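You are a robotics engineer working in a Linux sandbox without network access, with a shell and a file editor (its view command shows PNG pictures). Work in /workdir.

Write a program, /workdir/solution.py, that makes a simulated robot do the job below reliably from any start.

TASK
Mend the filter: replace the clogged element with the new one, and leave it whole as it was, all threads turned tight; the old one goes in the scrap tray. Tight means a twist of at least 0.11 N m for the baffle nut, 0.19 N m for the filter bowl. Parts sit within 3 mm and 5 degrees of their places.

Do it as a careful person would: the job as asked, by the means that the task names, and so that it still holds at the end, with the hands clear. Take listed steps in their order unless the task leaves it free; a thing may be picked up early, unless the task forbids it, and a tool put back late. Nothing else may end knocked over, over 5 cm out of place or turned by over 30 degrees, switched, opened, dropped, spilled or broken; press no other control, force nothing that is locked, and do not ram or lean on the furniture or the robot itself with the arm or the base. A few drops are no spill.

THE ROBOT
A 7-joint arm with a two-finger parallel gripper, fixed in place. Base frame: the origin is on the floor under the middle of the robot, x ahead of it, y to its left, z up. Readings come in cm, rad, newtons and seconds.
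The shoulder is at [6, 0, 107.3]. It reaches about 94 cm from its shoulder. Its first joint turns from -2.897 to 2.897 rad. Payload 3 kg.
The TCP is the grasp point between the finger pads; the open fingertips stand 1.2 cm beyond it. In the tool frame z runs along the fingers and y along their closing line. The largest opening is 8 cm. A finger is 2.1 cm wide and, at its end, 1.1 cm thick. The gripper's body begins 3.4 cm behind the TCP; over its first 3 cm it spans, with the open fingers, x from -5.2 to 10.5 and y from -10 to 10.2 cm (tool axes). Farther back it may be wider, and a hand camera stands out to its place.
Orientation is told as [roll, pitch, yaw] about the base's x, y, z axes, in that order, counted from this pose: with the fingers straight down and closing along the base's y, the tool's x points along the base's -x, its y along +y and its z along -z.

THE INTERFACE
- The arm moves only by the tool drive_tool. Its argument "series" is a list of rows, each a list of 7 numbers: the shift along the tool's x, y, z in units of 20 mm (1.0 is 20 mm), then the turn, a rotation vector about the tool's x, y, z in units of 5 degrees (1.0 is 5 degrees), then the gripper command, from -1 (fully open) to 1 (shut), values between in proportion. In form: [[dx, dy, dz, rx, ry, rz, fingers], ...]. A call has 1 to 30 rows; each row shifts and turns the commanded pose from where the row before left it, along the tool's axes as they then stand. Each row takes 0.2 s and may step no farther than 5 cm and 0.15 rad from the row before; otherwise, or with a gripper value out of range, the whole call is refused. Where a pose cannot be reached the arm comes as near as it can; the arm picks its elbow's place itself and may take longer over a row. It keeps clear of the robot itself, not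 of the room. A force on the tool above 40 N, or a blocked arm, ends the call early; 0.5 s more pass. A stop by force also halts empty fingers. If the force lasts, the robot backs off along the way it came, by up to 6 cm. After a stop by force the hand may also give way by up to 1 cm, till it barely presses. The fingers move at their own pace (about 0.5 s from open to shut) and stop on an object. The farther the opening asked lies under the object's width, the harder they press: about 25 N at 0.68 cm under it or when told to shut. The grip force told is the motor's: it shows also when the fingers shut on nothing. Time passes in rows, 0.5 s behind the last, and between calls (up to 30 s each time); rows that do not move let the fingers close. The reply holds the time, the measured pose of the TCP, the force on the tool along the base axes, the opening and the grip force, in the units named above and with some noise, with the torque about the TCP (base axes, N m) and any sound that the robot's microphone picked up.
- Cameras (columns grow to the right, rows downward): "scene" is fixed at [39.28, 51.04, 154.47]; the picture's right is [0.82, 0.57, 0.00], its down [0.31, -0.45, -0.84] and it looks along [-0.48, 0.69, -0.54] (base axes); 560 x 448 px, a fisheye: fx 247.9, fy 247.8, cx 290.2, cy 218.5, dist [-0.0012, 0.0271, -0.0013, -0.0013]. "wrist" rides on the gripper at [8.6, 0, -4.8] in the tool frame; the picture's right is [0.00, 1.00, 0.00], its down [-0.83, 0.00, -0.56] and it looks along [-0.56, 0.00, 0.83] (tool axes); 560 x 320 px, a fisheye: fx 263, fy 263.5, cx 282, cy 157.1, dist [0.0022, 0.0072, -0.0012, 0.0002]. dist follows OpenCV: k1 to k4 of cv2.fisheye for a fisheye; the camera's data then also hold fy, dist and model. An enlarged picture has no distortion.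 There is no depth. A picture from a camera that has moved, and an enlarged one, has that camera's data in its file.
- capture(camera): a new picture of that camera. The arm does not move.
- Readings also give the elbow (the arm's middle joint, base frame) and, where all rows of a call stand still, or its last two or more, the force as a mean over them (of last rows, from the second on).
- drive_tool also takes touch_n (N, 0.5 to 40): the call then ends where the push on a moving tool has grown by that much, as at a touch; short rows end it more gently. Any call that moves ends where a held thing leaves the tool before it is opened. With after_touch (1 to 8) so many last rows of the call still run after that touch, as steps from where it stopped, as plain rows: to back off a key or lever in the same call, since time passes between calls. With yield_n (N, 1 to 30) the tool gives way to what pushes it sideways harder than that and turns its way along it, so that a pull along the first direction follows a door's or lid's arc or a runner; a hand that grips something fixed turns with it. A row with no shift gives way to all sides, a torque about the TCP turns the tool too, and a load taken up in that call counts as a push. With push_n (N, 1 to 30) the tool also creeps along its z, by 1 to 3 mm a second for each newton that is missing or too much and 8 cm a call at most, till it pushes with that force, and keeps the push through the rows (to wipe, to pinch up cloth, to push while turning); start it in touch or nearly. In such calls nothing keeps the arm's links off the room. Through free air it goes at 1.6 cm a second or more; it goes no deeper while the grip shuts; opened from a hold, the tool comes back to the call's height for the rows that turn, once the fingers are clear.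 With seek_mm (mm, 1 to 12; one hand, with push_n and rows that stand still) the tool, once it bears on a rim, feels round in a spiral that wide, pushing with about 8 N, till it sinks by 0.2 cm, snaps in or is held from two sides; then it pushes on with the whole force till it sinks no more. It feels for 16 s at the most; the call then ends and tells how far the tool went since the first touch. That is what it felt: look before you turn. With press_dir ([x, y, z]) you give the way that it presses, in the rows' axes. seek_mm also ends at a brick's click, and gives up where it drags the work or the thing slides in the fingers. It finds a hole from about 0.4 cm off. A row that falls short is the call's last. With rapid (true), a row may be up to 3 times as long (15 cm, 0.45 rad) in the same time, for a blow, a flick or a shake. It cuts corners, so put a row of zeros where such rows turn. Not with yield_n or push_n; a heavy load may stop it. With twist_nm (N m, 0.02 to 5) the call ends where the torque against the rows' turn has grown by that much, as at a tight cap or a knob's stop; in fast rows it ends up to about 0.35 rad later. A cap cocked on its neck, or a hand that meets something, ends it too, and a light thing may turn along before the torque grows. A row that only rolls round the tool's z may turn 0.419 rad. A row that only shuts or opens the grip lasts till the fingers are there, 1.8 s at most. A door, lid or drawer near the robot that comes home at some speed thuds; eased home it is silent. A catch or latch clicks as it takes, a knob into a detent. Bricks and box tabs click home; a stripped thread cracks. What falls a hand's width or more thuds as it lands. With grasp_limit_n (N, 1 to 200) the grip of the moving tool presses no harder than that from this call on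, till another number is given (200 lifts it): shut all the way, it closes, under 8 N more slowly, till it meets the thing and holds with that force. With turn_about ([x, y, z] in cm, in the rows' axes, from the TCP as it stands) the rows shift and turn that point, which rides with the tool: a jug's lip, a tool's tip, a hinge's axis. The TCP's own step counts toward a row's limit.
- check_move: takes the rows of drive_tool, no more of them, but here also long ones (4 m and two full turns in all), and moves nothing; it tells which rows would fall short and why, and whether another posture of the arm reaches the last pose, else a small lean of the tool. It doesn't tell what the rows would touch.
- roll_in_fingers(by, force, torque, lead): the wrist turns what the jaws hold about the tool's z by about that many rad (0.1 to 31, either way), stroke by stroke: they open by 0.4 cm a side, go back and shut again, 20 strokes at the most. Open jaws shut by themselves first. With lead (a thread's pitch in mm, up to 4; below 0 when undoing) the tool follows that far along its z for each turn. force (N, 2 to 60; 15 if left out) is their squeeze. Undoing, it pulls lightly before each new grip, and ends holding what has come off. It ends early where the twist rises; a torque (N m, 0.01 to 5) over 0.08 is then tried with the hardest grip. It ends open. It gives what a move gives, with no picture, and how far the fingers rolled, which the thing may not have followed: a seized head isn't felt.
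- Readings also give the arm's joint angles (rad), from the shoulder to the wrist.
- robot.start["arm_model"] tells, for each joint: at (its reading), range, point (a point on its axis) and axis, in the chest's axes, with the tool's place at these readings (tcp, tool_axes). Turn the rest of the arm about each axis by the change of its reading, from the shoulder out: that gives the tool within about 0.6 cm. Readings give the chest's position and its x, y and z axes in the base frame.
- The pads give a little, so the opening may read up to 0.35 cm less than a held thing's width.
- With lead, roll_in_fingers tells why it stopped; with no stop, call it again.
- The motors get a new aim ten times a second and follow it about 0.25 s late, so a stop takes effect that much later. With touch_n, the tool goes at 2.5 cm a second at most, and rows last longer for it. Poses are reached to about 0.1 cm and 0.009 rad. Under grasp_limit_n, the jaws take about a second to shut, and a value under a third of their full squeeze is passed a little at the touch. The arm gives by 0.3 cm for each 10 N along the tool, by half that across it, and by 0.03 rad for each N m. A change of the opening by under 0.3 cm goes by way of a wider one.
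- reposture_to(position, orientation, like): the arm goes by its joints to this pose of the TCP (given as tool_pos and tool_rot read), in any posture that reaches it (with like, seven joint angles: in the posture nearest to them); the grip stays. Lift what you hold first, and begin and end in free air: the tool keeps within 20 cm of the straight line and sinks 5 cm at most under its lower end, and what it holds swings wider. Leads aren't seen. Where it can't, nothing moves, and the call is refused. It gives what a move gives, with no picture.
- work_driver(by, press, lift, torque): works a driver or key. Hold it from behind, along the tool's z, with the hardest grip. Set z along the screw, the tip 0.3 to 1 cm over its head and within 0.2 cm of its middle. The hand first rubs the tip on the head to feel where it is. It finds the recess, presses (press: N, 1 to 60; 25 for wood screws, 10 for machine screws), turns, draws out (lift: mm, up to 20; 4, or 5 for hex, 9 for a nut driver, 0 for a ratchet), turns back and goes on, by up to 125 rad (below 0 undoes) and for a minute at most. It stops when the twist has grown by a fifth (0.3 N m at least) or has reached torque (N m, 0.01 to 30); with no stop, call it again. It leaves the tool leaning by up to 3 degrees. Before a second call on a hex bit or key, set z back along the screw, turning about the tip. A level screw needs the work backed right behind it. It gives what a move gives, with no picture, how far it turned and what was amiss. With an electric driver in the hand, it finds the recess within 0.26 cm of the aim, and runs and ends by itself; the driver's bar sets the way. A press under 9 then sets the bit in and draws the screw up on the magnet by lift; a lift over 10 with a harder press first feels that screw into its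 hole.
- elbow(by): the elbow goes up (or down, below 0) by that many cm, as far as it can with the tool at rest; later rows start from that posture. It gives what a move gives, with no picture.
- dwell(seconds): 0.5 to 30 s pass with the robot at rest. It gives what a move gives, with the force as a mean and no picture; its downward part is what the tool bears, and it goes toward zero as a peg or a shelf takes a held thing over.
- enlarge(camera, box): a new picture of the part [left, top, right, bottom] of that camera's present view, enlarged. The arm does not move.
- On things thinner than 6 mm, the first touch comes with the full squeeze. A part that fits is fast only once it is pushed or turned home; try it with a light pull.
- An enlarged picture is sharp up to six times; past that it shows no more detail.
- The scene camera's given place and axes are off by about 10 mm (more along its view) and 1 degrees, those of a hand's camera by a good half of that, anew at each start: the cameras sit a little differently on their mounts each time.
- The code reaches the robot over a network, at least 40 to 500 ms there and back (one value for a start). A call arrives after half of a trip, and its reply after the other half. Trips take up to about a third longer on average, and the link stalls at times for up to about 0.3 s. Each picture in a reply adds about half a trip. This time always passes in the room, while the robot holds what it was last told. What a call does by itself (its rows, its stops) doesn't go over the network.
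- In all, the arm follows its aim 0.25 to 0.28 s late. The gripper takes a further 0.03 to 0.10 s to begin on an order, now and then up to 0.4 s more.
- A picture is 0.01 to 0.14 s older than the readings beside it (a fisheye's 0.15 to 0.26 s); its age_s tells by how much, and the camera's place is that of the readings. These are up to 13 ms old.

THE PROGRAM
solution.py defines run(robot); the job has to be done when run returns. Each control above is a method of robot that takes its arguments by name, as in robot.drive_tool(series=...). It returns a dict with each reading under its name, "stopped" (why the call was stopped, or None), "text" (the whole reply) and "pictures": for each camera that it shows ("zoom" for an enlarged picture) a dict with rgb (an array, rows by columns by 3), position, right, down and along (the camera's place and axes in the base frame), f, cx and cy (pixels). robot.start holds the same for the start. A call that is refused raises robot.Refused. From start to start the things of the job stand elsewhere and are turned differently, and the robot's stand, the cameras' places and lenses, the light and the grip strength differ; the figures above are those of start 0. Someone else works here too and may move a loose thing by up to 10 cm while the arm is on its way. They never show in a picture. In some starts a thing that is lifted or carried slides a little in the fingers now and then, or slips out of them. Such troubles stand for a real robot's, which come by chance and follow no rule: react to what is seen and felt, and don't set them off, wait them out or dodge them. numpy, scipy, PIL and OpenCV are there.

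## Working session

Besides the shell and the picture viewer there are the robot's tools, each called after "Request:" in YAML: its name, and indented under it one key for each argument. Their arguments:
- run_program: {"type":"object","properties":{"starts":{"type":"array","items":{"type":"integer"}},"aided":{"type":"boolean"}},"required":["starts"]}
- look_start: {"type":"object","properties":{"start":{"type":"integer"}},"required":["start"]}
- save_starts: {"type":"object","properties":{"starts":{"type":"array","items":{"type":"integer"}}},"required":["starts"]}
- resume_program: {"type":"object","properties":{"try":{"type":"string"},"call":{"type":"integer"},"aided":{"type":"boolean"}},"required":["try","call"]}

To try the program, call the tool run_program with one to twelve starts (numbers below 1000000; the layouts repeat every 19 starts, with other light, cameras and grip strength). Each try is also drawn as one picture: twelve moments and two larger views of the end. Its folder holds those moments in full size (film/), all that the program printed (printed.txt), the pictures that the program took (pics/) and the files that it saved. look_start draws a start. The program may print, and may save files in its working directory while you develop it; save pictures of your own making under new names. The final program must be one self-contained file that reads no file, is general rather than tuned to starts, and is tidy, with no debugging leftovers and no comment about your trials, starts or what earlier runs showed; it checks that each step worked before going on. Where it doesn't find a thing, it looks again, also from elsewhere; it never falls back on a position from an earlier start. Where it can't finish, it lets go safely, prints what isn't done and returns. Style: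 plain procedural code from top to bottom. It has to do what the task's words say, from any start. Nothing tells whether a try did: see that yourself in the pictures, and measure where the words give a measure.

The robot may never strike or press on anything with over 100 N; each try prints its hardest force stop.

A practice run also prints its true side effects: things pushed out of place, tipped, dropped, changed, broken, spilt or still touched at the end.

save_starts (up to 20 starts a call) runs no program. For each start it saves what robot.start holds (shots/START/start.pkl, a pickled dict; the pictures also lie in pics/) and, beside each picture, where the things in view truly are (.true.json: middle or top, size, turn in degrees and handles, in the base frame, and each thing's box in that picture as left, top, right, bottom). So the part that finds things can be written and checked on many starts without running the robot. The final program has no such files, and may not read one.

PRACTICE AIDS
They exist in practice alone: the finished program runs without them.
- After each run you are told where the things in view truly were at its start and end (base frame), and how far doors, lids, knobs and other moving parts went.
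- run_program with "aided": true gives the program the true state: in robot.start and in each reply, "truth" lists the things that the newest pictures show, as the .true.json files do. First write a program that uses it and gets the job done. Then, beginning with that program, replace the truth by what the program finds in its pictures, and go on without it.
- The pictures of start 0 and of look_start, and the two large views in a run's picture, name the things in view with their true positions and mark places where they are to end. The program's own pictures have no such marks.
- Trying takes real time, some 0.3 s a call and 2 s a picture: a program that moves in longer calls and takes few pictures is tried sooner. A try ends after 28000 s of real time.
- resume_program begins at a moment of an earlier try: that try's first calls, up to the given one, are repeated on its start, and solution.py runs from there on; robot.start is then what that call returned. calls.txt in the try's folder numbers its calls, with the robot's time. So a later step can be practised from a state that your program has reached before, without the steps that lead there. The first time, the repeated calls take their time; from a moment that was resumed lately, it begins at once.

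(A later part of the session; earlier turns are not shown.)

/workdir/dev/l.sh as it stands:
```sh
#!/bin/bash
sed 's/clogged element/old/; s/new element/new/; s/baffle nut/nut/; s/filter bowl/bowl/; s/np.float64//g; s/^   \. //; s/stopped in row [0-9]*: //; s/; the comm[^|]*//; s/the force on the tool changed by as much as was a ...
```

```bash
cd /workdir/dev && cat src/3_see.py
```

```text
# ---------------------------------------------------------------- pictures

def place_camera(pic, mount=None):
    """Give a picture its camera's place and axes, from the tool's pose and the camera's mount."""
    offset, axes = mount or arm["mount"]
    point, tool = pic["tool"]
    return dict(pic, eye=point + tool @ offset, axes=axes @ tool.T)


def bend(pic, angle):
    return np.polyval([*pic["dist"][::-1], 1], angle ** 2)


def project(pic, points):
    local = (points - pic["eye"]) @ pic["axes"].T
    if pic.get("model") == "fisheye":
        radius = np.maximum(np.hypot(local[..., 0], local[..., 1]), 1e-9)
        angle = np.arctan2(radius, local[..., 2])
        scale = angle * bend(pic, angle) / radius
    else:
        scale = 1 / np.maximum(local[..., 2], 1e-3)
    return local[..., :2] * scale[..., None] * [pic["f"], pic.get("fy", pic["f"])] + [pic["cx"], pic["cy"]]


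def at_height(eye, rays, height):
    return eye + rays * ((height - eye[2]) / np.minimum(rays[..., 2:], -0.05))


def unproject(pic, pixels, height):
    """Where pixels of a fisheye picture lie on a level plane."""
    flat = (np.reshape(pixels, (-1, 2)) - [pic["cx"], pic["cy"]]) / [pic["f"], pic["fy"]]
    angle = radius = np.maximum(np.linalg.norm(flat, axis=1, keepdims=True), 1e-9)
    for _ in range(4):
        angle = radius / bend(pic, angle)
    return at_height(pic["eye"], np.c_[flat / radius * np.sin(angle), np.cos(angle)] @ pic["axes"], height)


def resample(pic, layer, points):
    return cv2.remap(pic[layer], project(pic, points).astype(np.float32), None, cv2.INTER_LINEAR)


def prepare(raw):
    pic = place_camera(dict(raw, tool=(arm["point"], arm["axes"])))
    pic["log"] = np.log(raw["rgb"].astype(np.float32) + 10)
    pic["valid"] = np.ones(raw["rgb"].shape[:2], np.float32)
    if pic.get("model") == "fisheye":
        rows, columns = np.indices(pic["valid"].shape)
        pic["valid"][np.hypot(columns - pic["cx"], rows - pic["cy"]) > 1.05 * pic["f"]] = 0
        for side in (-1, 1):
            finger = project(pic, arm["point"] + finger_points(arm["gap"], side) @ arm["axes"].T)
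            cv2.fillConvexPoly(pic["valid"], cv2.convexHull(finger.round().astype(np.int32)), 0)
    pic["valid"] = cv2.erode(pic["valid"], np.ones((7, 7)), borderValue=0)
    return pic


def look(robot, about=None, half=10.0):
    """A picture from the wrist at rest; with a point, an enlarged one of its surroundings."""
    drive(robot, [arm["aim"]])
    if about is None:
        return prepare(robot.capture(camera="wrist")["pictures"]["wrist"])
    lens = place_camera(dict(arm["lens"], tool=(arm["point"], arm["axes"])))
    centre, size = project(lens, about), lens["f"] * half / np.linalg.norm(about - lens["eye"])
    limits = np.array(lens["rgb"].shape[1::-1])
    box = np.r_[np.clip(centre - size, 0, limits - 40), np.clip(centre + size, 40, limits)]
    return prepare(robot.enlarge(camera="wrist", box=box.astype(int).tolist())["pictures"]["zoom"])


def viewpoint(robot, target, height, turn=0.0, slant=0.4, pitch=0.0):
    """A pose from which the camera sees the target from that height, slanting by that much if in reach."""
    yaw = bearing(target) + turn
    for back in np.arange(0, 0.8, 0.1):
        eye = target + height * (UP - np.tan(slant) * heading(yaw)[0] - back * heading(bearing(target))[0])
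        lean = pitch - 0.6 * back * np.cos(turn)
        point = eye - tool_axes(yaw, lean) @ arm["mount"][0]
        if in_reach(robot, point, yaw, lean):
            return point, yaw, lean
    raise Setback("no place to look from is in reach")


# ---------------------------------------------------------------- finding the bench and its fixed things

def blobs(pic, colour):
    """Outlines of the patches that stand out from grey in a colour, largest first."""
    red, green, blue = np.moveaxis(cv2.GaussianBlur(pic["log"], (0, 0), 1) - arm["grey"], 2, 0)
    mask = (red - blue > 0.36) & (green - blue > 0.27) if colour == "yellow" else blue - red > 0.2
    mask = cv2.morphologyEx((mask * pic["valid"]).astype(np.uint8), cv2.MORPH_CLOSE, np.ones((5, 5)))
    outlines = cv2.findContours(mask, cv2.RETR_EXTERNAL, cv2.CHAIN_APPROX_NONE)[0]
    return sorted((o for o in outlines if cv2.contourArea(o) > 25), key=cv2.contourArea, reverse=True)


def footprint(pic, outline, bench):
    """Centre, size and turn of the tray that would show this outline on a bench of that height."""
    foot, rim = (cv2.convexHull(unproject(pic, outline, bench + h)[:, :2].astype(np.float32)) for h in (0, TRAY[2]))
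    area, shape = cv2.intersectConvexConvex(foot, rim)
    return cv2.minAreaRect(shape) if area > 0 else ((0, 0), (0, 0), 0)


def tray_in(pic, bench=None):
    """The tray's centre and yaw, or None. If the bench's height isn't given, the tray's size tells it."""
    for outline in blobs(pic, "yellow")[:3]:
        heights = pic["eye"][2] - np.arange(15, 70, 0.5) if bench is None else [bench]
        height = min(heights, key=lambda h: abs(np.prod(footprint(pic, outline, h)[1]) - 4 * TRAY[0] * TRAY[1]))
        centre, size, turn = footprint(pic, outline, height)
        if np.abs(np.sort(size) / 2 - TRAY[:2]).max() < 0.9:
            return np.array([*centre, height]), np.radians(turn + 90 * (size[0] > size[1]))
    return None


def screws_in(pic, centre, yaw, span):
    """Corner numbers, pixels and places of the base plate's screws, if three or more show; else None."""
    step = 0.04
    points = lattice(centre + SCREW_TOP * UP, heading(0), 11, 11, step)
    radius = np.linalg.norm(lattice(0, np.eye(2), 0.7, 0.7, step), axis=2)
    ring = cv2.GaussianBlur(((radius > 0.25) & (radius < 0.5)).astype(np.float32), (0, 0), 1.2)
    fit = cv2.matchTemplate(np.exp(resample(pic, "log", points)).mean(2), ring, cv2.TM_CCOEFF_NORMED)
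    peaks = np.argwhere((fit == cv2.dilate(fit, np.ones((25, 25)))) & (fit > 0.55))
    if len(peaks) < 3:
        return None
    quality, places = fit[tuple(peaks.T)], points[tuple((peaks + len(ring) // 2).T)]
    seen, pattern = places[:, 0] + 1j * places[:, 1], SCREWS @ [1, 1j]
    best, result = 1.9, None
    for first, second in np.argwhere(np.abs(np.abs(seen[:, None] - seen) / 11.6 - 1) < 0.15):
        for a, b in ((0, 1), (3, 2)):
            turn = (seen[second] - seen[first]) / (pattern[b] - pattern[a])
            misses = np.abs((seen[first] + (pattern - pattern[a]) * turn)[:, None] - seen)
            corners = np.flatnonzero(misses.min(1) < 0.35)
            which = misses.argmin(1)[corners]
            if len(corners) >= 3 and abs(wrap(np.angle(turn) - yaw)) < span and quality[which].sum() > best:
                best, result = quality[which].sum(), (corners, project(pic, places[which]), places[which])
    return result


def search_filter(robot):
    """Sweep over the bench until a blue head shows that has the base plate's screws round it."""
    start, radius = arm["point"], np.clip(apart(arm["point"], SHOULDER), 40, 55)
    for swing in (None, 0, 0.5, -0.5, 1.0, -1.0, 1.6, -1.6):
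        if swing is not None:
            turn = np.clip(bearing(start) + swing, -2.4, 2.4)
            for azimuth in np.linspace(bearing(arm["point"]), turn, 4)[1:]:
                move(robot, SHOULDER * FLAT + radius * heading(azimuth)[0] + (start[2] + 3) * UP, azimuth, 0)
        tray = tray_in(look(robot))
        if tray is None:
            continue
        move(robot, *viewpoint(robot, tray[0], 45, slant=0.55))
        pic = look(robot)
        tray = tray_in(pic) or tray
        for outline in blobs(pic, "blue")[:6]:
            patch = unproject(pic, outline, tray[0][2] + 4)
            centre = (patch.min(0) + patch.max(0)) / 2 - 4 * UP
            if apart(centre, tray[0]) > 55 or not 2 < apart(patch, centre).max() < 9:
                continue
            move(robot, *viewpoint(robot, centre, 40))
            near = look(robot, centre, 12)
            screws = screws_in(near, centre, bearing(centre), np.pi / 2)
            if screws:
                room["tray"] = tray
                return near, screws
    raise Setback("the filter was not found")


def calibrate(robot, pic, screws):
    """Solve for the filter's place and the camera's mount from the screws in views from several sides."""
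    corners, _, places = screws
    pattern = np.c_[SCREWS[corners] @ [1, 1j], np.ones(len(corners))]
    turn, centre = np.linalg.lstsq(pattern, places[:, 0] + 1j * places[:, 1], rcond=None)[0]
    guess = np.r_[centre.real, centre.imag, places[0, 2] - SCREW_TOP, np.angle(turn), np.zeros(6)]
    views, (offset, axes) = [(pic, screws)], arm["mount"]

    def mount(x):
        return offset + x[4:7], Rotation.from_rotvec(x[7:]).as_matrix() @ axes

    def errors(x):
        heads = x[:3] + SCREWS @ heading(x[3]) + SCREW_TOP * UP
        misses = [(project(place_camera(view, mount(x)), heads[which]) - pixels).ravel() / view["f"] * 1000
                  for view, (which, pixels, _) in views]
        return np.concatenate(misses + [x[4:7] / 1.0, x[7:] / 0.015])

    for height, turn, slant, pitch in ((32, 0, 0.5, -0.3), (29, 1.5, 0.15, 0.3), (27, 2.9, 0.35, 0),
                                       (25, 1.5, 0.35, 0), (25, 0, 0.35, 0), (25, -1.4, 0.35, 0),
                                       (30, 0.8, 0.3, -0.1), (30, -0.8, 0.3, 0.2)):
        guess = least_squares(errors, guess, loss="soft_l1", x_scale="jac").x
        arm["mount"] = mount(guess)
        move(robot, *viewpoint(robot, guess[:3], height, turn, slant, pitch))
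        pic = look(robot, guess[:3] + SCREW_TOP * UP, 9.5)
        screws = screws_in(pic, guess[:3], guess[3], 0.3)
        if screws:
            views.append((pic, screws))
        if len(views) == 7:
            break
    guess = least_squares(errors, guess, loss="soft_l1", x_scale="jac").x
    if len(views) < 5 or np.median(np.abs(errors(guess))) > 2:
        raise Setback("the filter could not be measured")
    arm["mount"] = mount(guess)
    room.update(base=guess[:3], yaw=guess[3])


def bench_in(pic):
    """The outline of the plain surface round the filter."""
    step = 0.5
    points = lattice(room["base"], heading(0), 55, 55, step)
    shade = cv2.GaussianBlur(resample(pic, "log", points), (0, 0), 0.8)
    rough = cv2.morphologyEx(shade, cv2.MORPH_GRADIENT, np.ones((3, 3))).max(2)
    plain = ((rough < 0.1) & (resample(pic, "valid", points) > 0.9)).astype(np.uint8)
    patches = cv2.connectedComponents(cv2.erode(plain, np.ones((5, 5))), connectivity=4)[1]
    near = patches[(apart(points, room["base"]) < 18) & (patches > 0)]
    if not near.size:
        raise Setback("the bench was not made out")
    surface = cv2.dilate((patches == np.bincount(near).argmax()).astype(np.uint8), np.ones((7, 7)))
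    return cv2.convexHull(points[surface > 0][:, :2].astype(np.float32))


def leaflet_in(pic):
    """The leaflet that leans behind the filter, found by its long bright lower edge, as a list of obstacles."""
    best, found = 0.08, []
    for yaw in room["yaw"] + np.arange(-0.4, 0.41, 0.015):
        points = lattice(room["base"] + 24 * heading(yaw)[0], heading(yaw), 17, 50, 0.25)
        shade, valid = resample(pic, "log", points).mean(2), resample(pic, "valid", points) > 0.9
        rise = np.clip(shade[3:] - shade[:-3], -0.25, 0.25) * valid[3:] * valid[:-3]
        _, score, _, (column, row) = cv2.minMaxLoc(cv2.blur(rise, (168, 3), borderType=cv2.BORDER_CONSTANT))
        if score > best:
            edge = points[row + 1, column]
            best, found = score, [block(edge + 9.5 * heading(yaw)[0], yaw, (9.8, 22.5), 27, lean=0.48)]
    return found


def survey(robot):
    """Find the filter, the bench's edges, the leaflet and the tray."""
    calibrate(robot, *search_filter(robot))
    move(robot, *viewpoint(robot, room["base"], 46, slant=0.58))
    pic = look(robot)
    room.update(bench=bench_in(pic), leaflet=leaflet_in(pic), tray=tray_in(pic, room["base"][2]) or room["tray"])


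def find_tray(robot):
    for height, turn in ((26, 0), (40, 0), (40, 1.2), (46, -1.2)):
        travel(robot, *viewpoint(robot, room["tray"][0], height, turn))
        tray = tray_in(look(robot), room["base"][2])
        if tray:
            room["tray"] = tray
            return
    raise Setback("the scrap tray was not found")


# ---------------------------------------------------------------- finding the loose parts

def draw(name, foot, axis, eye, centre, half, step):
    """How a part looks from the eye, on the lattice through the centre that faces the eye."""
    ray, size, rim = unit(centre - eye), round(half / step), spokes(axis)
    frame = across(ray)[::-1].T

    def pixels(points):
        to = points - eye
        return (16 * (to @ frame * ((centre - eye) @ ray) / (to @ ray)[..., None] / step + size)).astype(np.int32)

    image, faces = np.ones((2 * size + 1, 2 * size + 1, 3), np.float32), []
    if "glass" in PARTS[name]:
        shell = np.concatenate([foot + height * axis + radius * rim for radius, height in PARTS[name]["glass"]])
        cv2.fillConvexPoly(image, cv2.convexHull(pixels(shell)), GLASS.tolist(), shift=4)
    for colour, outline in PARTS[name]["solids"]:
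        for (r0, h0), (r1, h1) in zip(outline, outline[1:]):
            low, high = foot + h0 * axis + r0 * rim, foot + h1 * axis + r1 * rim
            quads = np.stack([low[:-1], low[1:], high[1:], high[:-1]], 1)
            normals = unit((h1 - h0) * unit(rim[1:] + rim[:-1]) - (r1 - r0) * axis)
            to = quads.mean(1) - eye
            front = (to * normals).sum(1) < 0
            faces += zip(np.linalg.norm(to[front], axis=1), pixels(quads[front]),
                         colour * (0.62 + 0.38 * normals[front, 2:]))
    for _, quad, colour in sorted(faces, key=lambda face: -face[0]):
        cv2.fillConvexPoly(image, quad, colour.tolist(), shift=4)
    return image


def edges(image, blur):
    """Gradients of brightness and hue in a logarithmic image, with the strong ones levelled."""
    layers = cv2.GaussianBlur(np.dstack([image.mean(2), 0.7 * (image[..., 0] - image[..., 2])]), (0, 0), blur)
    slopes = np.dstack(np.gradient(layers, axis=(0, 1))) * 3 * blur
    return (slopes / np.sqrt((slopes ** 2).sum(2, keepdims=True) + 0.2 ** 2)).astype(np.float32)


def for_part(pic, name):
    """The picture without glints on glass, and with a layer added: the pixels that have the part's colour."""
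    if "glass" in PARTS[name]:
        size = int(0.75 * pic["f"] / (pic["eye"][2] - room["base"][2])) | 1
        disc = cv2.getStructuringElement(cv2.MORPH_ELLIPSE, (size, size))
        pic = dict(pic, log=cv2.morphologyEx(pic["log"], cv2.MORPH_OPEN, disc))
    shade = cv2.GaussianBlur(pic["log"], (0, 0), 1) - arm["grey"]
    colour = np.log(PARTS[name]["solids"][0][0] + 0.08)
    light = shade.mean(2) - np.median(shade.mean(2)[pic["valid"] > 0])
    hue = np.linalg.norm(shade - shade.mean(2, keepdims=True) - (colour - colour.mean()), axis=2)
    return dict(pic, like=np.float32((hue < 0.24) & (light > -0.9 if colour.mean() > 0 else light < -0.15)))


def without_known_things(pic, name):
    """The picture with only the open bench left to be used."""
    corners = np.c_[room["bench"][:, 0], np.full(len(room["bench"]), room["base"][2])]
    edge = np.linspace(corners, np.roll(corners, -1, 0), 20, axis=1).reshape(-1, 3)
    mask = np.zeros_like(pic["valid"])
    cv2.fillPoly(mask, [project(pic, edge - unit(edge - room["base"])).astype(np.int32)], 1)
    turn = spokes(UP)[:, :2]
    square = turn / np.abs(turn).max(1, keepdims=True)
    for b in obstacles(but=name):
        rim = b["centre"] + (square * b["half"] + turn * b["radius"]) @ b["axes"]
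        for height in np.linspace(0, b["top"], int(4 * b["top"]) + 2):
            cv2.fillPoly(mask, [project(pic, rim + height * (UP + b["lean"] * b["axes"][0])).round().astype(np.int32)], 0)
    return dict(pic, valid=pic["valid"] * cv2.erode(mask, np.ones((5, 5))))


def match(pic, name, place, axes, reach, step, floor=None):
    """Of a part's given leans, the one that fits best within reach of a place: (score, foot, axis)."""
    part, eye = PARTS[name], pic["eye"]
    floor = floor_at(place) if floor is None else floor
    half = np.hypot(part["length"] / 2, part["radius"]) * 1.15 + 0.5
    size, ray = round(half / step), unit(place - eye)
    points = lattice(place, across(ray), half + reach, half + reach, step)
    valid = cv2.erode(resample(pic, "valid", points), np.ones((3, 3)))
    seen = edges(resample(pic, "log", points), 1.3) * valid[..., None]
    unlike = (1 - resample(pic, "like", points)) * valid
    energy, best = (seen ** 2).sum(2), (0.0, place, UP)
    if ((energy > 0.2) * (1 - unlike)).sum() * step < 2.5:
        return best
    blur = np.hypot(1.3, np.linalg.norm(place - eye) / pic["f"] / step)
    for axis in axes:
        to_foot = -axis * part["length"] / 2
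        level = floor + foot_height(name, axis) - to_foot[2]
        image = draw(name, at_height(eye, ray, level) + to_foot, axis, eye, place, half, step)
        model = edges(np.log(image + 0.08), blur)
        weight, outline = (model ** 2).sum(2), (image != 1).any(2)
        body = (outline & (np.abs(image - GLASS).max(2) > 0.01)).astype(np.float32)
        shown = np.maximum(cv2.matchTemplate(valid, weight, cv2.TM_CCORR), 0.7 * weight.sum())
        found = cv2.matchTemplate(energy, cv2.dilate(outline.astype(np.float32), np.ones((7, 7))), cv2.TM_CCORR)
        scores = cv2.matchTemplate(seen, model, cv2.TM_CCORR) / np.sqrt(shown * np.clip(found, 0.6 * shown, 1.3 * shown))
        scores *= np.minimum(1, 1.25 - cv2.matchTemplate(unlike, body, cv2.TM_CCORR) / body.sum())
        _, score, _, (column, row) = cv2.minMaxLoc(scores)
        if score > best[0]:
            best = score, at_height(eye, unit(points[row + size, column + size] - eye), level) + to_foot, axis
    return best


def leans(tilt, yaws):
    if np.sin(tilt) < 0.1:
        return [np.cos(tilt) * UP]
    return [np.cos(tilt) * UP + np.sin(tilt) * heading(yaw)[0] for yaw in yaws]


def refine(pic, name, foot, axis):
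    for spread, reach, step in ((0.3, 0.9, 0.08), (0.08, 0.3, 0.05)):
        yaws = np.arctan2(axis[1], axis[0]) + np.linspace(-spread, spread, 7)
        place = foot + axis * PARTS[name]["length"] / 2
        score, foot, axis = match(pic, name, place, leans(np.arccos(axis[2]), yaws), reach, step)
    return score, foot, axis


def part_in(pic, name, centre, radius):
    """The pose (foot, axis) of a loose part that a picture shows within a radius of a point, or None."""
    part, rough, tile = PARTS[name], [], 7.0
    yaws = np.arange(0, np.pi if name in (OLD, NEW) else 2 * np.pi, np.pi / 9)
    centre = centre * FLAT + (room["base"][2] + part["radius"]) * UP
    for place in lattice(centre, heading(0), radius, radius, tile).reshape(-1, 3):
        in_view = np.all(np.abs(project(pic, place) - [pic["cx"], pic["cy"]]) < (pic["cx"] + 20, pic["cy"] + 20))
        if in_view and apart(place, centre) < radius + 3 and apart(place, pic["eye"]) < 50:
            rough += [match(pic, name, place, leans(tilt, yaws), 0.6 * tile + 1, 0.1 + part["radius"] / 28)
                      for tilt in part["tilts"]]
    fits = [refine(pic, name, foot, axis) for score, foot, axis in sorted(rough, key=lambda fit: -fit[0])[:6]
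            if score > 0.3]
    score, foot, axis = max(fits, key=lambda fit: fit[0], default=(0, None, None))
    return (foot, axis) if score > 0.52 else None


def open_view(robot, name, target, height, turn):
    travel(robot, *viewpoint(robot, target * FLAT + room["base"] * UP, height, turn))
    pic = look(robot)
    room["tray"] = tray_in(pic, room["base"][2]) or room["tray"]
    return without_known_things(for_part(pic, name), name)


def locate(robot, name):
    """Look for a loose part where it was last, then all over the bench from several sides."""
    base, (ahead, left) = room["base"], heading(room["yaw"])
    last = room["parts"].get(name, (base,))[0]
    set_fingers(robot, 8)
    for target, height, turn in ((last, 25, 0), (last, 36, 1.5), (base - 14 * ahead, 42, 0), (base, 38, -1.4),
                                 (base + 8 * ahead, 38, 2.9), (base + 28 * left - 12 * ahead, 38, 0),
                                 (base - 28 * left - 12 * ahead, 38, 0)):
        pic = open_view(robot, name, target, height, turn)
        pose = part_in(pic, name, last, 3) or part_in(pic, name, target, 35)
        if pose and (apart(pose[0], target) > 5 or height > 30):
            pose = part_in(open_view(robot, name, pose[0], 24, turn), name, pose[0], 3)
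        if pose:
            room["parts"][name] = pose
            return True
    room["parts"].pop(name, None)
    return False
```

```bash
cd /workdir/dev && cat src/4_job.py
```

```text
# ---------------------------------------------------------------- picking and placing

PITCHES = np.arange(-9, 14) * 0.09


def fan(point, first_yaw, pitches):
    """The ways in which the hand could be held at a point: (yaws, pitches, tool axes)."""
    yaws, pitches = np.meshgrid(wrist_yaw(first_yaw + np.arange(24) * np.pi / 12, point), pitches)
    return yaws.ravel(), pitches.ravel(), tool_axes(yaws.ravel(), pitches.ravel())


def best_in_reach(robot, costs, points, yaws, pitches):
    """The number of the cheapest pose that the arm reaches, or None. Far and wound-up poses cost more."""
    stretch = np.linalg.norm(wrist_of(points, tool_axes(yaws, pitches), SHOULDER) - SHOULDER, axis=1)
    turns = yaws - bearing(points)
    costs = costs + 0.1 * np.maximum(stretch - 68, 0) + 0.03 * np.abs(turns - 0.3)
    usable = np.flatnonzero(np.isfinite(costs) & (stretch < 73) & (turns > -1.9) & (turns < 3.5))
    for number in usable[np.argsort(costs[usable])][:60]:
        if in_reach(robot, points[number], yaws[number], pitches[number]):
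            return number
    return None


def as_held(name, axis):
    """A part's axis in the tool's axes, once the fingers have squared it. An element may go either end up."""
    axis = unit(axis * np.where(np.abs(axis[..., 1:2]) < 0.7, [1, 0, 1], [0, 1, 0]))
    return axis * np.where((name in (OLD, NEW)) & (axis[..., 2:] > 0), -1, 1)


def plan_grasp(robot, name, may_shift):
    """A grasp (point, yaw, pitch, opening) from which a part can be stood up, and the parts that are in its way."""
    part, (foot, axis), middle = PARTS[name], room["parts"][name], middle_of(name)
    floor = floor_at(middle)
    yaws, pitches, axes = fan(middle, np.arctan2(axis[1], axis[0]) if abs(axis[2]) < 0.7 else bearing(middle), PITCHES)
    held = as_held(name, axis @ axes)
    agreement, square, tilt = (axis @ axes * held).sum(1), held[:, 1] == 0, angle_from(-held[:, 2])
    offset = (part["grip"] - part["length"] / 2 + 0.3 * (tilt > 0.1)) * (square & (axis[2] > -0.7))
    points = middle + np.outer(np.sign(agreement) * offset, axis)
    points[:, 2] = np.maximum(points[:, 2], floor + 0.35 + 1.2 * np.cos(pitches) + 1.05 * np.abs(np.sin(pitches)))
    inside = (skin(name, foot, axis) - points[:, None]) @ axes
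    openings = np.minimum(8, 2 * np.abs(inside[..., 1]).max(1) + 1.8)
    hand = hand_at(points, axes, openings)

    verticals = tool_axes(0, PITCHES)[:, 2]
    verticals = verticals[(BODY @ verticals.T).min(0) + part["grip"] > 0.2]
    skew, lean_left = angle_from(np.abs(agreement)), angle_from((held @ verticals.T).max(1))
    costs = (2 * lean_left + 1.5 * skew + 0.25 * (pitches ** 2 + np.minimum(tilt ** 2, 2))
             + (1.5 if "lead" in part else 0.3) * (tilt > 0.01))
    fits = np.where(square, skew < 0.55, (skew < 0.3) & (part["length"] < 6)) & (inside[..., 2].min(1) > -3.25)
    costs[~fits | (room_below(floor, hand) <= 0)] = np.inf
    spare = {other: room_beside([part_block(other)], hand) for other in room["parts"] if other != name}
    for other, beside in [(None, room_beside(fixtures(), hand)), *spare.items()]:
        costs += np.where(beside > 0, 0.4 * np.maximum(1.5 - beside, 0) ** 2, 4 if other and may_shift else np.inf)
    best = best_in_reach(robot, costs, points, yaws, pitches)
    if best is None:
        raise Setback(f"there is no way to grasp the {name} where it lies")
    return (points[best], yaws[best], pitches[best], openings[best]), [o for o in spare if spare[o][best] <= 0]


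def still_there(robot, name):
    """Look at a part from close by, and correct its pose if it is seen where it was."""
    score, foot, axis = refine(for_part(look(robot), name), name, *room["parts"][name])
    if score < 0.5 or apart(foot, room["parts"][name][0]) > 0.6 + 0.08 * PARTS[name]["length"]:
        return False
    room["parts"][name] = foot, axis
    return True


def take_hold(robot, name, foot, axis):
    """Shut the fingers on a part that is between them, which centres it. Tells whether they hold it."""
    part = PARTS[name]
    set_fingers(robot, 0)
    if not part["width"] - 0.7 < arm["gap"] < part["width"] + 1.5:
        return False
    middle = (foot + axis * part["length"] / 2 - arm["point"]) @ arm["axes"] * [1, 0, 1]
    axis = as_held(name, axis @ arm["axes"])
    arm["held"] = dict(name=name, foot=middle - axis * part["length"] / 2, axis=axis)
    room["parts"].pop(name, None)
    return True


def pick(robot, name, may_shift=True):
    """Find a loose part and take it, looking again from just above it. Tells whether it was found."""
    doubted = room["base"]
    for _ in range(8):
        if not locate(robot, name):
            return False
        (point, yaw, pitch, opening), in_the_way = plan_grasp(robot, name, may_shift)
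        if in_the_way:
            if pick(robot, in_the_way[0], may_shift=False):
                put_down(robot, free_places())
            continue
        rise = skin(name, *room["parts"][name])[:, 2].max() + 3.2 - point[2] - 8 * min(pitch, 0)
        before = middle_of(name)
        travel(robot, point + (rise + 2) * UP, yaw, pitch)
        set_fingers(robot, opening)
        move(robot, point + rise * UP)
        if not still_there(robot, name) and apart(before, doubted) > 0.5:
            doubted = before
            continue
        point = point + (middle_of(name) - before) * FLAT
        settle(robot, point + rise * UP, yaw, pitch)
        if not move(robot, point, touch=4) and take_hold(robot, name, *room["parts"][name]):
            move(robot, arm["aim"][0] + 1.5 * UP, touch=10)
            return True
        set_fingers(robot, opening)
        move(robot, point + rise * UP)
    raise Setback(f"the {name} could not be grasped")


def free_places():
    """Open places on the bench near the filter, the best first. The arm's way to each loose part is kept free."""
    points = lattice(room["base"], heading(room["yaw"]), 30, 30, 2.0).reshape(-1, 3)
    space = np.minimum(distance_to(obstacles(), points), [inside_bench(point) - 3 for point in points])
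    merit = np.minimum(space, 8) - 0.15 * apart(points, room["base"]) - 0.5 * np.maximum(apart(points, SHOULDER) - 68, 0)
    for foot, _ in room["parts"].values():
        lane = np.clip(apart(foot, SHOULDER) - 70, 0, 12) * heading(bearing(foot))[0]
        merit -= 0.4 * np.maximum(17 - np.minimum(apart(points, foot), apart(points, foot - lane)), 0)
    return [points[i] for i in np.argsort(-merit) if space[i] > 3.5 and not in_tray(points[i])]


def plan_release(robot, place):
    """The pose that stands the held part on a place, as nearly upright as may be, or None.

    Gives point, yaw and pitch, the lean that the part has then, and the room that is left under the hand.
    """
    held = arm["held"]
    upright = np.clip(np.arctan2(held["axis"][0], -held["axis"][2]), PITCHES[0], PITCHES[-1])
    yaws, pitches, axes = fan(place, aim_now()[1], np.r_[PITCHES, upright])
    points = place - axes @ held["foot"] * FLAT - np.outer((axes[:, 2] @ skin(**held).T).min(1), UP)
    hand = hand_at(points, axes, min(8, arm["gap"] + 2.2))
    beside, below = room_beside(obstacles(), hand), room_below(floor_at(place), hand)
    leans_left = angle_from(axes[:, 2] @ held["axis"])
    costs = 8 * leans_left + 0.4 * np.maximum(2 - beside, 0) + 0.05 * np.abs(yaws - aim_now()[1]) + 0.1 * np.abs(pitches)
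    costs[(beside < 0.3) | (below < -0.4)] = np.inf
    points -= np.outer(np.minimum(below, 0), UP)
    best = best_in_reach(robot, costs, points, yaws, pitches)
    return None if best is None else (points[best], yaws[best], pitches[best], leans_left[best], below[best])


def put_down(robot, places):
    """Set the held part down at the first place that will do."""
    name, opening = arm["held"]["name"], arm["gap"] + 2.2
    for place in places[:12]:
        place = place * FLAT + floor_at(place) * UP
        plan = plan_release(robot, place)
        if plan:
            break
    else:
        raise Setback(f"there is no place to put the {name} down")
    point, yaw, pitch, _, below = plan
    travel(robot, point + 2.5 * UP, yaw, pitch)
    move(robot, point - np.clip(below, 0, 0.6) * UP, touch=2.5)
    set_fingers(robot, arm["gap"] + 0.6)
    set_fingers(robot, opening)
    room["parts"][name] = place, UP
    move(robot, arm["aim"][0] + 4 * UP)


# ---------------------------------------------------------------- work on the filter

def grip_point(name, above=0.0):
    return room["base"] + (PARTS[name]["seat"] + PARTS[name]["grip"] + above) * UP


def regrip(robot, name, turn, above):
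    """Open, turn the wrist, centre on the filter's axis and shut. Tells whether the part is in the fingers."""
    yaw = bearing(room["base"]) + turn
    set_fingers(robot, PARTS[name]["width"] + 1.6)
    spin(robot, yaw - aim_now()[1])
    settle(robot, grip_point(name, above), yaw)
    return take_hold(robot, name, room["base"] + (PARTS[name]["seat"] + above) * UP, UP)


def reach_for_fitted(robot, name, turn, above):
    """Bring the open fingers down round a part on the filter."""
    yaw, part = bearing(room["base"]) + turn, PARTS[name]
    over = grip_point(name, above + part["length"] - part["grip"] + 3)
    travel(robot, over + 2 * UP, yaw)
    set_fingers(robot, 2 * part["radius"] + 2)
    settle(robot, over, yaw)
    if move(robot, grip_point(name, above), touch=6):
        raise Setback(f"the fingers met something on their way to the {name}")


def is_fast(robot):
    """Pull lightly at the held part. If it comes along, it stays 0.6 cm higher."""
    point = arm["aim"][0]
    for rise in (0.15, 0.3, 0.45, 0.6):
        move(robot, point + rise * UP)
        if arm["force"][2] < -4:
            move(robot, point)
            return True
    return False


def unscrew(robot, name, above):
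    """Turn a part off its thread and end holding it. Tells whether it was there at all."""
    stroke = YAW_HIGH - YAW_LOW
    rise = PARTS[name]["lead"] * stroke / (2 * np.pi)
    for count in range(20):
        if not regrip(robot, name, YAW_LOW, min(above + count * rise, THREAD)):
            return False
        move(robot, arm["aim"][0] + 0.08 * UP)
        spin(robot, stroke, rise, twist_nm=1.0)
        if not is_fast(robot):
            return True
    raise Setback(f"the {name} does not come off")


def take_from_filter(robot, name):
    """Free a part that is on the filter and lift it clear. Tells whether it was there."""
    threaded = "lead" in PARTS[name]
    above = 0 if name in room["fitted"] else THREAD
    room["fitted"].add(name)
    reach_for_fitted(robot, name, YAW_LOW if threaded else 0, above)
    there = unscrew(robot, name, above) if threaded else regrip(robot, name, 0, above)
    room["fitted"].remove(name)
    if there:
        top = room["base"][2] + max(b["top"] for b in filter_blocks())
        if move(robot, arm["aim"][0] * FLAT + (top + 1.7 - arm["held"]["foot"] @ arm["axes"][2]) * UP, touch=12):
            set_fingers(robot, arm["gap"] + 2)
            raise Setback(f"the {name} caught on its way up")
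    return there


def fetch(robot, name):
    """End holding a part so that it can go onto the filter; if need be it is first stood up in the open.

    Gives the hand's yaw and pitch for fitting it.
    """
    for _ in range(8):
        if not (pick(robot, name) or take_from_filter(robot, name)):
            raise Setback(f"the {name} was not found")
        if "lead" not in PARTS[name]:
            plan = plan_release(robot, room["base"] + PARTS[name]["seat"] * UP)
            if plan and plan[3] < 0.03:
                return plan[1:3]
        elif arm["held"]["axis"][2] < -0.998:
            return bearing(room["base"]) + YAW_HIGH, 0.0
        put_down(robot, free_places())
    raise Setback(f"the {name} could not be stood up")


def tighten(robot, name):
    """Turn on in small steps. Tells whether the wanted twist was felt three times, or the thread's hard end."""
    tight, felt = PARTS[name]["tight"], 0
    for _ in range(24):
        twist = spin(robot, -0.035)["moment"][2]
        felt += twist > tight
        if felt == 3 or twist > 1.45 * tight:
            return True
    return False


def feel_in(robot, push):
    """Press the held part down and feel round until it sinks or is held from two sides."""
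    drive(robot, [arm["aim"]] * 3, push_n=push, seek_mm=3, press_dir=(-UP @ arm["axes"]).tolist())


def lower_onto_filter(robot, name, above, yaw, pitch):
    """Bring the held part over the filter's axis and down until it bears, at about that height over its seat."""
    point = room["base"] + (PARTS[name]["seat"] + above) * UP - tool_axes(yaw, pitch) @ arm["held"]["foot"]
    top = max(b["top"] for b in filter_blocks())
    over = point + (top + 2.2 - PARTS[name]["seat"] - above) * UP
    travel(robot, over, yaw, pitch)
    settle(robot, over, yaw, pitch)
    if over[2] - point[2] > 3:
        if move(robot, point + 2 * UP, touch=3):
            raise Setback(f"the {name} caught on the filter")
        settle(robot, point + 2 * UP, yaw, pitch)
    if not move(robot, point - 0.8 * UP, touch=3):
        raise Setback(f"the {name} did not meet its seat")


def take_off(robot, name):
    """Take a part off the filter and set it down: the old element in the tray, the others on the bench."""
    expected = name in room["fitted"]
    if not expected and locate(robot, name):
        return
    if name == OLD:
        find_tray(robot)
    if take_from_filter(robot, name):
        put_down(robot, [room["tray"][0]] if name == OLD else free_places())
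    elif expected:
        raise Setback(f"the {name} is not on the filter")


def scrap(robot, name):
    """See that the old element is in the tray, and bring it there if it is not."""
    for _ in range(4):
        find_tray(robot)
        if not locate(robot, name):
            raise Setback(f"the {name} was not found")
        if in_tray(middle_of(name), 1.3):
            return
        if pick(robot, name):
            put_down(robot, [room["tray"][0]])
    raise Setback(f"the {name} does not stay in the tray")


def off_seat(robot, name):
    """How far a part on the filter seems to be from its seat, in two views; infinite if it isn't seen there."""
    foot, misses = room["base"] + PARTS[name]["seat"] * UP, []
    middle = foot + PARTS[name]["length"] / 2 * UP
    for turn in (0, 1.5):
        travel(robot, *viewpoint(robot, middle, 17, turn, 0.6))
        score, seen, _ = match(for_part(look(robot), name), name, middle, [UP], 1.8, 0.05, floor=foot[2])
        misses.append(apart(seen, foot) if score > 0.35 else np.inf)
    return np.mean(misses)


def fit_element(robot, name):
    """Put the new element over the stud and see that it is down on its seat."""
    lower_onto_filter(robot, name, 0, *fetch(robot, name))
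    feel_in(robot, 4)
    room["fitted"].add(name)
    set_fingers(robot, 4.8)
    for turn in (1.5, 0, 1.5, None):
        if off_seat(robot, name) < 0.25:
            return
        if turn is not None:
            reach_for_fitted(robot, name, turn, 0.3)
            if not regrip(robot, name, turn, 0.3):
                break
            move(robot, grip_point(name, -1.2), touch=5)
            set_fingers(robot, 4.8)
    room["fitted"].remove(name)
    raise Setback(f"the {name} is not on its seat")


def screw_on(robot, name):
    """Start a part on its thread, run it down and turn it tight."""
    part, stroke = PARTS[name], YAW_HIGH - YAW_LOW
    room["fitted"].discard(name)
    yaw, pitch = fetch(robot, name)
    for count in range(3):
        lower_onto_filter(robot, name, THREAD, yaw, pitch)
        if count:
            feel_in(robot, 6)
        spin(robot, -stroke, rate=0.3, push_n=4, twist_nm=0.15)
        if is_fast(robot):
            break
    else:
        raise Setback(f"the {name} does not take its thread")
    room["fitted"].add(name)
    sunk = part["lead"] * (bearing(room["base"]) + YAW_HIGH - aim_now()[1]) / (2 * np.pi)
    for _ in range(20):
        if not regrip(robot, name, YAW_HIGH, max(THREAD - sunk, 0)):
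            room["fitted"].remove(name)
            raise Setback(f"the {name} fell off its thread")
        stopped = spin(robot, -stroke, -part["lead"] * stroke / (2 * np.pi), 0.25, twist_nm=0.43 * part["tight"])["stopped"]
        sunk += part["lead"] * (bearing(room["base"]) + YAW_HIGH - aim_now()[1]) / (2 * np.pi)
        if stopped and regrip(robot, name, 0.5, max(THREAD - sunk, 0)) and tighten(robot, name):
            break
    else:
        raise Setback(f"the {name} does not get tight")
    if sunk < 0.7 * THREAD:
        unscrew(robot, name, THREAD - sunk)
        room["fitted"].remove(name)
        raise Setback(f"the {name} jammed before the end of its thread")
    set_fingers(robot, 2 * part["radius"] + 2)
    move(robot, grip_point(name, 6))


# ---------------------------------------------------------------- the job

def holds_loose_part():
    return arm["held"] and arm["held"]["name"] not in room["fitted"]


def clear_hand(robot):
    """Put down whatever is held, or leave it on the filter if it is fast there, and lift the hand."""
    with suppress(Setback, robot.Refused):
        if holds_loose_part():
            put_down(robot, free_places())
    with suppress(Setback, robot.Refused):
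        if holds_loose_part():
            move(robot, arm["point"] * FLAT + (room["base"][2] + 2) * UP, touch=2.5)
    set_fingers(robot, max(arm["gap"] + 2, 5))
    if arm["point"][2] < room["base"][2] + 20:
        move(robot, arm["aim"][0] * FLAT + (room["base"][2] + 20) * UP, touch=15)


def attempt(robot, step, name):
    """Run a step, again if it meets a setback. Tells whether it worked."""
    for _ in range(8):
        try:
            step(robot, name)
            return True
        except (Setback, robot.Refused) as trouble:
            print(f"{name}: {trouble}")
            clear_hand(robot)
    return False


def mend(robot):
    """Do the steps in their order. Gives the list of what is not done."""
    survey(robot)
    locate(robot, NEW)
    steps = [(take_off, BOWL, "take the bowl off"), (take_off, NUT, "take the baffle nut off"),
             (take_off, OLD, "take the clogged element out"), (scrap, OLD, None),
             (fit_element, NEW, "put the new element in"), (screw_on, NUT, "screw the baffle nut tight"),
             (screw_on, BOWL, "screw the bowl tight")]
    left = []
    for index, (step, name, words) in enumerate(steps):
        if not attempt(robot, step, name) and words:
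            left = [words for _, _, words in steps[index:] if words]
            break
    if OLD in room["fitted"] or not attempt(robot, scrap, OLD):
        left.append("put the clogged element in the scrap tray")
    clear_hand(robot)
    return left


def run(robot):
    note(robot.start)
    lens = robot.start["pictures"]["wrist"]
    camera_axes = Rotation.from_matrix([lens["right"], lens["down"], lens["along"]]).as_matrix()
    arm.update(aim=(arm["point"], arm["axes"]), opening=8.0, held=None, lens=lens,
               mount=((lens["position"] - arm["point"]) @ arm["axes"], camera_axes @ arm["axes"]))
    shade = np.log(lens["rgb"].reshape(-1, 3).astype(np.float32) + 10)
    arm["grey"] = np.median(shade - shade.mean(1, keepdims=True), axis=0)
    room.update(fitted={OLD, NUT, BOWL}, parts={})
    try:
        left = mend(robot)
    except (Setback, robot.Refused) as trouble:
        left = [f"the rest of the job ({trouble})"]
    print("Not done: " + "; ".join(left) if left else "The filter is mended.")
```

```bash
cd /workdir/dev && cat build.sh hooks.py ed.py ev.sh sum.py; ls; ls ../runs | tail -30
```

```text
#!/bin/bash
# build.sh [DROPS]  -> with hooks;  build.sh final -> plain
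cd /workdir; cat dev/src/[1-4]_*.py > dev/main.py
if [ "$1" = final ]; then cp dev/main.py solution.py; else (cat dev/main.py; echo "DROPS = lambda p: ${1:-[]}"; cat dev/hooks.py) > solution.py; fi
python3 -m py_compile solution.py


# ================================================================ practice hooks
import pickle as _pk, time as _tm, traceback as _tb, sys as _sys
np.set_printoptions(precision=2, suppress=True, linewidth=250)
_LOG = open('log.txt', 'w'); _PICS = open('shots.pkl', 'wb'); _D = dict(truth={}, clock=0, n=0, depth=0, drops=0)
def _log(*a): _LOG.write(' '.join(f'{x:.2f}' if isinstance(x, float) else str(x) for x in a) + '\n'); _LOG.flush()
_note, _look, _part_in, _run, _travel, _match = note, look, part_in, run, travel, match
def note(r):
    _note(r); _D['clock'] = r['clock']; _D['truth'].update({t['name']: t for t in r.get('truth', []) if 'centre' in t})
    h = arm.get('held'); t = _D['truth'].get(h['name']) if h else None
    f = _sys._getframe(1); names = []
    while f and len(names) < 3:
        if f.f_code.co_name not in ('drive', 'wrapped', 'note'): names.append(f.f_code.co_name)
        f = f.f_back
    _log('   .', r['clock'], '<'.join(names), 'p', np.array(r['tool_pos']), 'r', np.array(r['tool_rot']), 'F', np.array(r['wrist_force']), 'Mz', r['moment'][2], 'g', r['finger_gap'], r['finger_force'],
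         ('STOP ' + r['stopped'][:90]) if r['stopped'] else '', r.get('sound', '') or '', *[l for l in r['text'].split('\n') if 'hear' in l or 'thud' in l or 'crack' in l or 'click' in l],
         *(('| off', (np.array(t['centre']) - arm['point']) @ arm['axes'], 'est', h['foot'] + h['axis'] * PARTS[h['name']]['length'] / 2, 'tilt', t['tilt'], 'yaw', t['yaw']) if t else ()))
    return r
def look(robot, *a, **k):
    pic = _look(robot, *a, **k); _D['n'] += 1; pic['n'] = _D['n']
    _pk.dump(dict(n=_D['n'], by=_sys._getframe(1).f_code.co_name, pic={k: v for k, v in pic.items() if k not in ('log', 'valid')}, gap=arm['gap'], grey=arm['grey'], mount=arm['mount'],
                  room=__import__('copy').deepcopy(room), truth=dict(_D['truth']), fresh=_D.get('fresh'), clock=_D['clock']), _PICS); _PICS.flush()
    return pic
_refine = refine
def refine(*a):
    r = _refine(*a); _D['fits'].append(r); t = _D['truth'].get(a[1])
    if _sys._getframe(1).f_code.co_name == 'still_there': _log(' NEAR pic', a[0]['n'], a[1], r[0], *(('err', r[1] + r[2] * PARTS[a[1]]['length'] / 2 - t['centre']) if t else ()))
    return r
def part_in(pic, name, centre, radius):
    t0 = _tm.process_time(); _D['fits'] = []; r = _part_in(pic, name, centre, radius); t = _D['truth'].get(name)
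    fits = sorted(_D['fits'], key=lambda f: -f[0]); L = PARTS[name]['length']
    _log(' SEE', _D['clock'], 'pic', pic['n'], name, 'rad', radius, 'cpu', _tm.process_time() - t0, 'OK' if r else 'NONE', 'scores', [(round(f[0], 2), round(np.degrees(np.arccos(f[2][2])))) for f in fits[:4]],
         *(('at', fits[0][1] + fits[0][2] * L / 2, 'yaw', np.degrees(np.arctan2(fits[0][2][1], fits[0][2][0]))) if fits else ()),
         *(('err', fits[0][1] + fits[0][2] * L / 2 - t['centre'], 'true tilt', t['tilt'], t['yaw']) if t and fits else ()))
    return r
def _wrap(fn):
    f = globals()[fn]
    def wrapped(*a, **k):
        _log('>' * (_D['depth'] + 1), _D['clock'], fn, *[x for x in a if isinstance(x, (str, float, int))]); _D['depth'] += 1
        try: r = f(*a, **k)
        except Exception as e: _log('!!', _D['clock'], fn, type(e).__name__, e); raise
        finally: _D['depth'] -= 1
        if fn in ('plan_grasp', 'plan_release', 'off_seat', 'still_there', 'is_fast', 'tighten'): _log('  =', fn, r)
        if fn == 'survey': _log('  = room', room['base'], np.degrees(room['yaw']), 'true', _D['truth'].get(BOWL, {}).get('centre'), 'tray', room['tray'], 'leaflet', [(b['centre'], b['axes'][0]) for b in room['leaflet']])
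        return r
    globals()[fn] = wrapped
for _f in 'survey search_filter calibrate find_tray locate plan_grasp still_there pick plan_release take_from_filter put_down fetch unscrew tighten lower_onto_filter take_off scrap off_seat fit_element screw_on clear_hand'.split(): _wrap(_f)
_DROPS = []
def travel(robot, point, yaw, pitch=0.0):
    h = arm['held']
    if h and _DROPS and h['name'] == _DROPS[0][0]:
        _, height, lean = _DROPS.pop(0); rng = np.random.default_rng(int(arm['point'][0] * 100) % 1000 + 1000)
        tilt = np.clip(np.arctan2(h['axis'][0], -h['axis'][2]) + lean, -.9, 1.35)
        for _ in range(300):
            place = room['base'] + rng.uniform(7, 15) * heading(room['yaw'] + np.pi + rng.uniform(-1.9, 1.9))[0] + (height + PARTS[h['name']]['grip']) * UP; y = bearing(place) + rng.uniform(-1, 3)
            P, A = place[None], tool_axes(y, tilt)[None]; hand = hand_at(P, A, 8.0); load = carried(skin(**h), P, A), .5
            if min(room_beside(obstacles(), hand), room_beside(obstacles(), load), room_below(room['base'][2], hand)) > .5 and in_reach(robot, place, y, tilt): break
            height += .02
        _travel(robot, place, y, tilt)
        _log('DROP', h['name']); set_fingers(robot, 8); note(robot.dwell(seconds=2))
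        room['parts'][h['name']] = arm['point'] * FLAT + room['base'] * UP, UP
        raise Setback('dropped for practice')
    _travel(robot, point, yaw, pitch)
class _Spy:
    def __init__(s, r): s.r = r
    def __getattr__(s, n):
        f = getattr(s.r, n)
        if n not in ('capture', 'enlarge'): return f
        def g(**k):
            r = f(**k); T = {t['name']: t for t in r.get('truth', []) if 'centre' in t}; _D['truth'].update(T); _D['fresh'] = list(T); return r
        return g
def run(robot):
    _DROPS.extend(DROPS(robot.start['tool_pos']))
    try: _run(_Spy(robot))
    except Exception: _log(_tb.format_exc()); print(_tb.format_exc()[-600:])
    _log('END', _D['clock'], _D['truth'])
def sub(path, old, new, count=1):
    s=open(path).read(); assert s.count(old)>=1, (path, old[:60]); open(path,'w').write(s.replace(old,new,count))
def cut(path, a, b, new):
    s=open(path).read(); i=s.index(a); j=s.index(b,i) if b else len(s); open(path,'w').write(s[:i]+new+s[j:])
H,M,S,J,K=['/workdir/dev/'+x for x in('src/1_head.py','src/2_move.py','src/3_see.py','src/4_job.py','hooks.py')]
#!/bin/bash
# ev.sh RUN FROM TO [pattern of call lines to keep]
awk -v a=$2 -v b=$3 -v p="${4:-STOP|thud}" '{ if ($1=="." || $1 ~ /^>/ || $1=="!!" || $1=="SEE") t=$2+0; if (t>=a && t<=b && ($1!="." || $0 ~ p)) print }' /workdir/runs/$1/log.txt | grep -v '^>.*plan_\|^>.*still_there' | bash /workdir/dev/l.sh | sed 's/follow<move<*//; s/ Mz [^ ]*//; s/array//g; s/(\([-0-9.e]*\))/\1/g; s/ cpu [0-9.]*//' | cut -c1-200
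import sys,re,glob,numpy as np
for d in sorted(glob.glob(f'runs/{sys.argv[1]}_start*'),key=lambda d:int(d.split('start')[1])):
    L=open(d+'/log.txt').read().split('\n'); T=[];cur=None;off=[];F=0;sc=[];ev=[];near=[]
    for l in L:
        if '> ' in l[:6] and ' tighten ' in l: cur=[]; T.append(cur)
        elif l.startswith('  = tighten'): cur=None
        elif cur is not None and 'Mz' in l: cur.append(float(re.search(r'Mz (\S+)',l)[1]))
        if l.startswith('  = off_seat'): off.append(l.split()[-1])
        x=re.search(r' F \[([^\]]*)\]',l)
        if x: F=max(F,np.linalg.norm([float(v) for v in x[1].split()]))
        x=re.search(r' SEE .* (\w+) rad .* OK scores \[\((\S+),',l)
        if x: sc.append(x[1][0]+x[2][1:])
        x=re.search(r' NEAR pic \d+ \w+ (\w+) (\S+)',l)
        if x: near.append(x[1][0]+x[2][1:])
        if l.startswith('!!') and (not ev or l.split()[1]!=ev[-1].split()[0]): ev.append(' '.join(l.split()[1:3]+l.split()[4:]))
    print(d[5:],'Fmax %.0f'%F,'T',*['/'.join('%.2f'%v for v in t[-4:])+'(%d)'%len(t) for t in T],'seat',*off,'| see',*sc,'| near',*near,ev if ev else '')
a1.py
a2.py
bowl.pkl
build.sh
c0.py
c1.py
data.py
e1.py
e2.py
e3.py
e4.py
e5.py
e6.py
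e7.py
ed.py
ev.sh
hooks.py
l.sh
lg.sh
lib.py
lib2.py
main.py
mont.py
sh.py
src
src_015
sum.py
t0.py
t1.py
t2.py
t3.py
t4.py
t5.py
t6.py
t7.py
t8.py
t9.py
v0.py
v1.py
015_start1
015_start12
015_start13
015_start16
015_start2
015_start3
015_start5
015_start7
016_start10
016_start14
016_start15
016_start16
016_start17
016_start18
016_start19
016_start20
016_start21
016_start22
016_start7
016_start8
017_start23
017_start24
017_start25
017_start26
017_start27
017_start28
017_start30
017_start31
018_start26
019_start26
```

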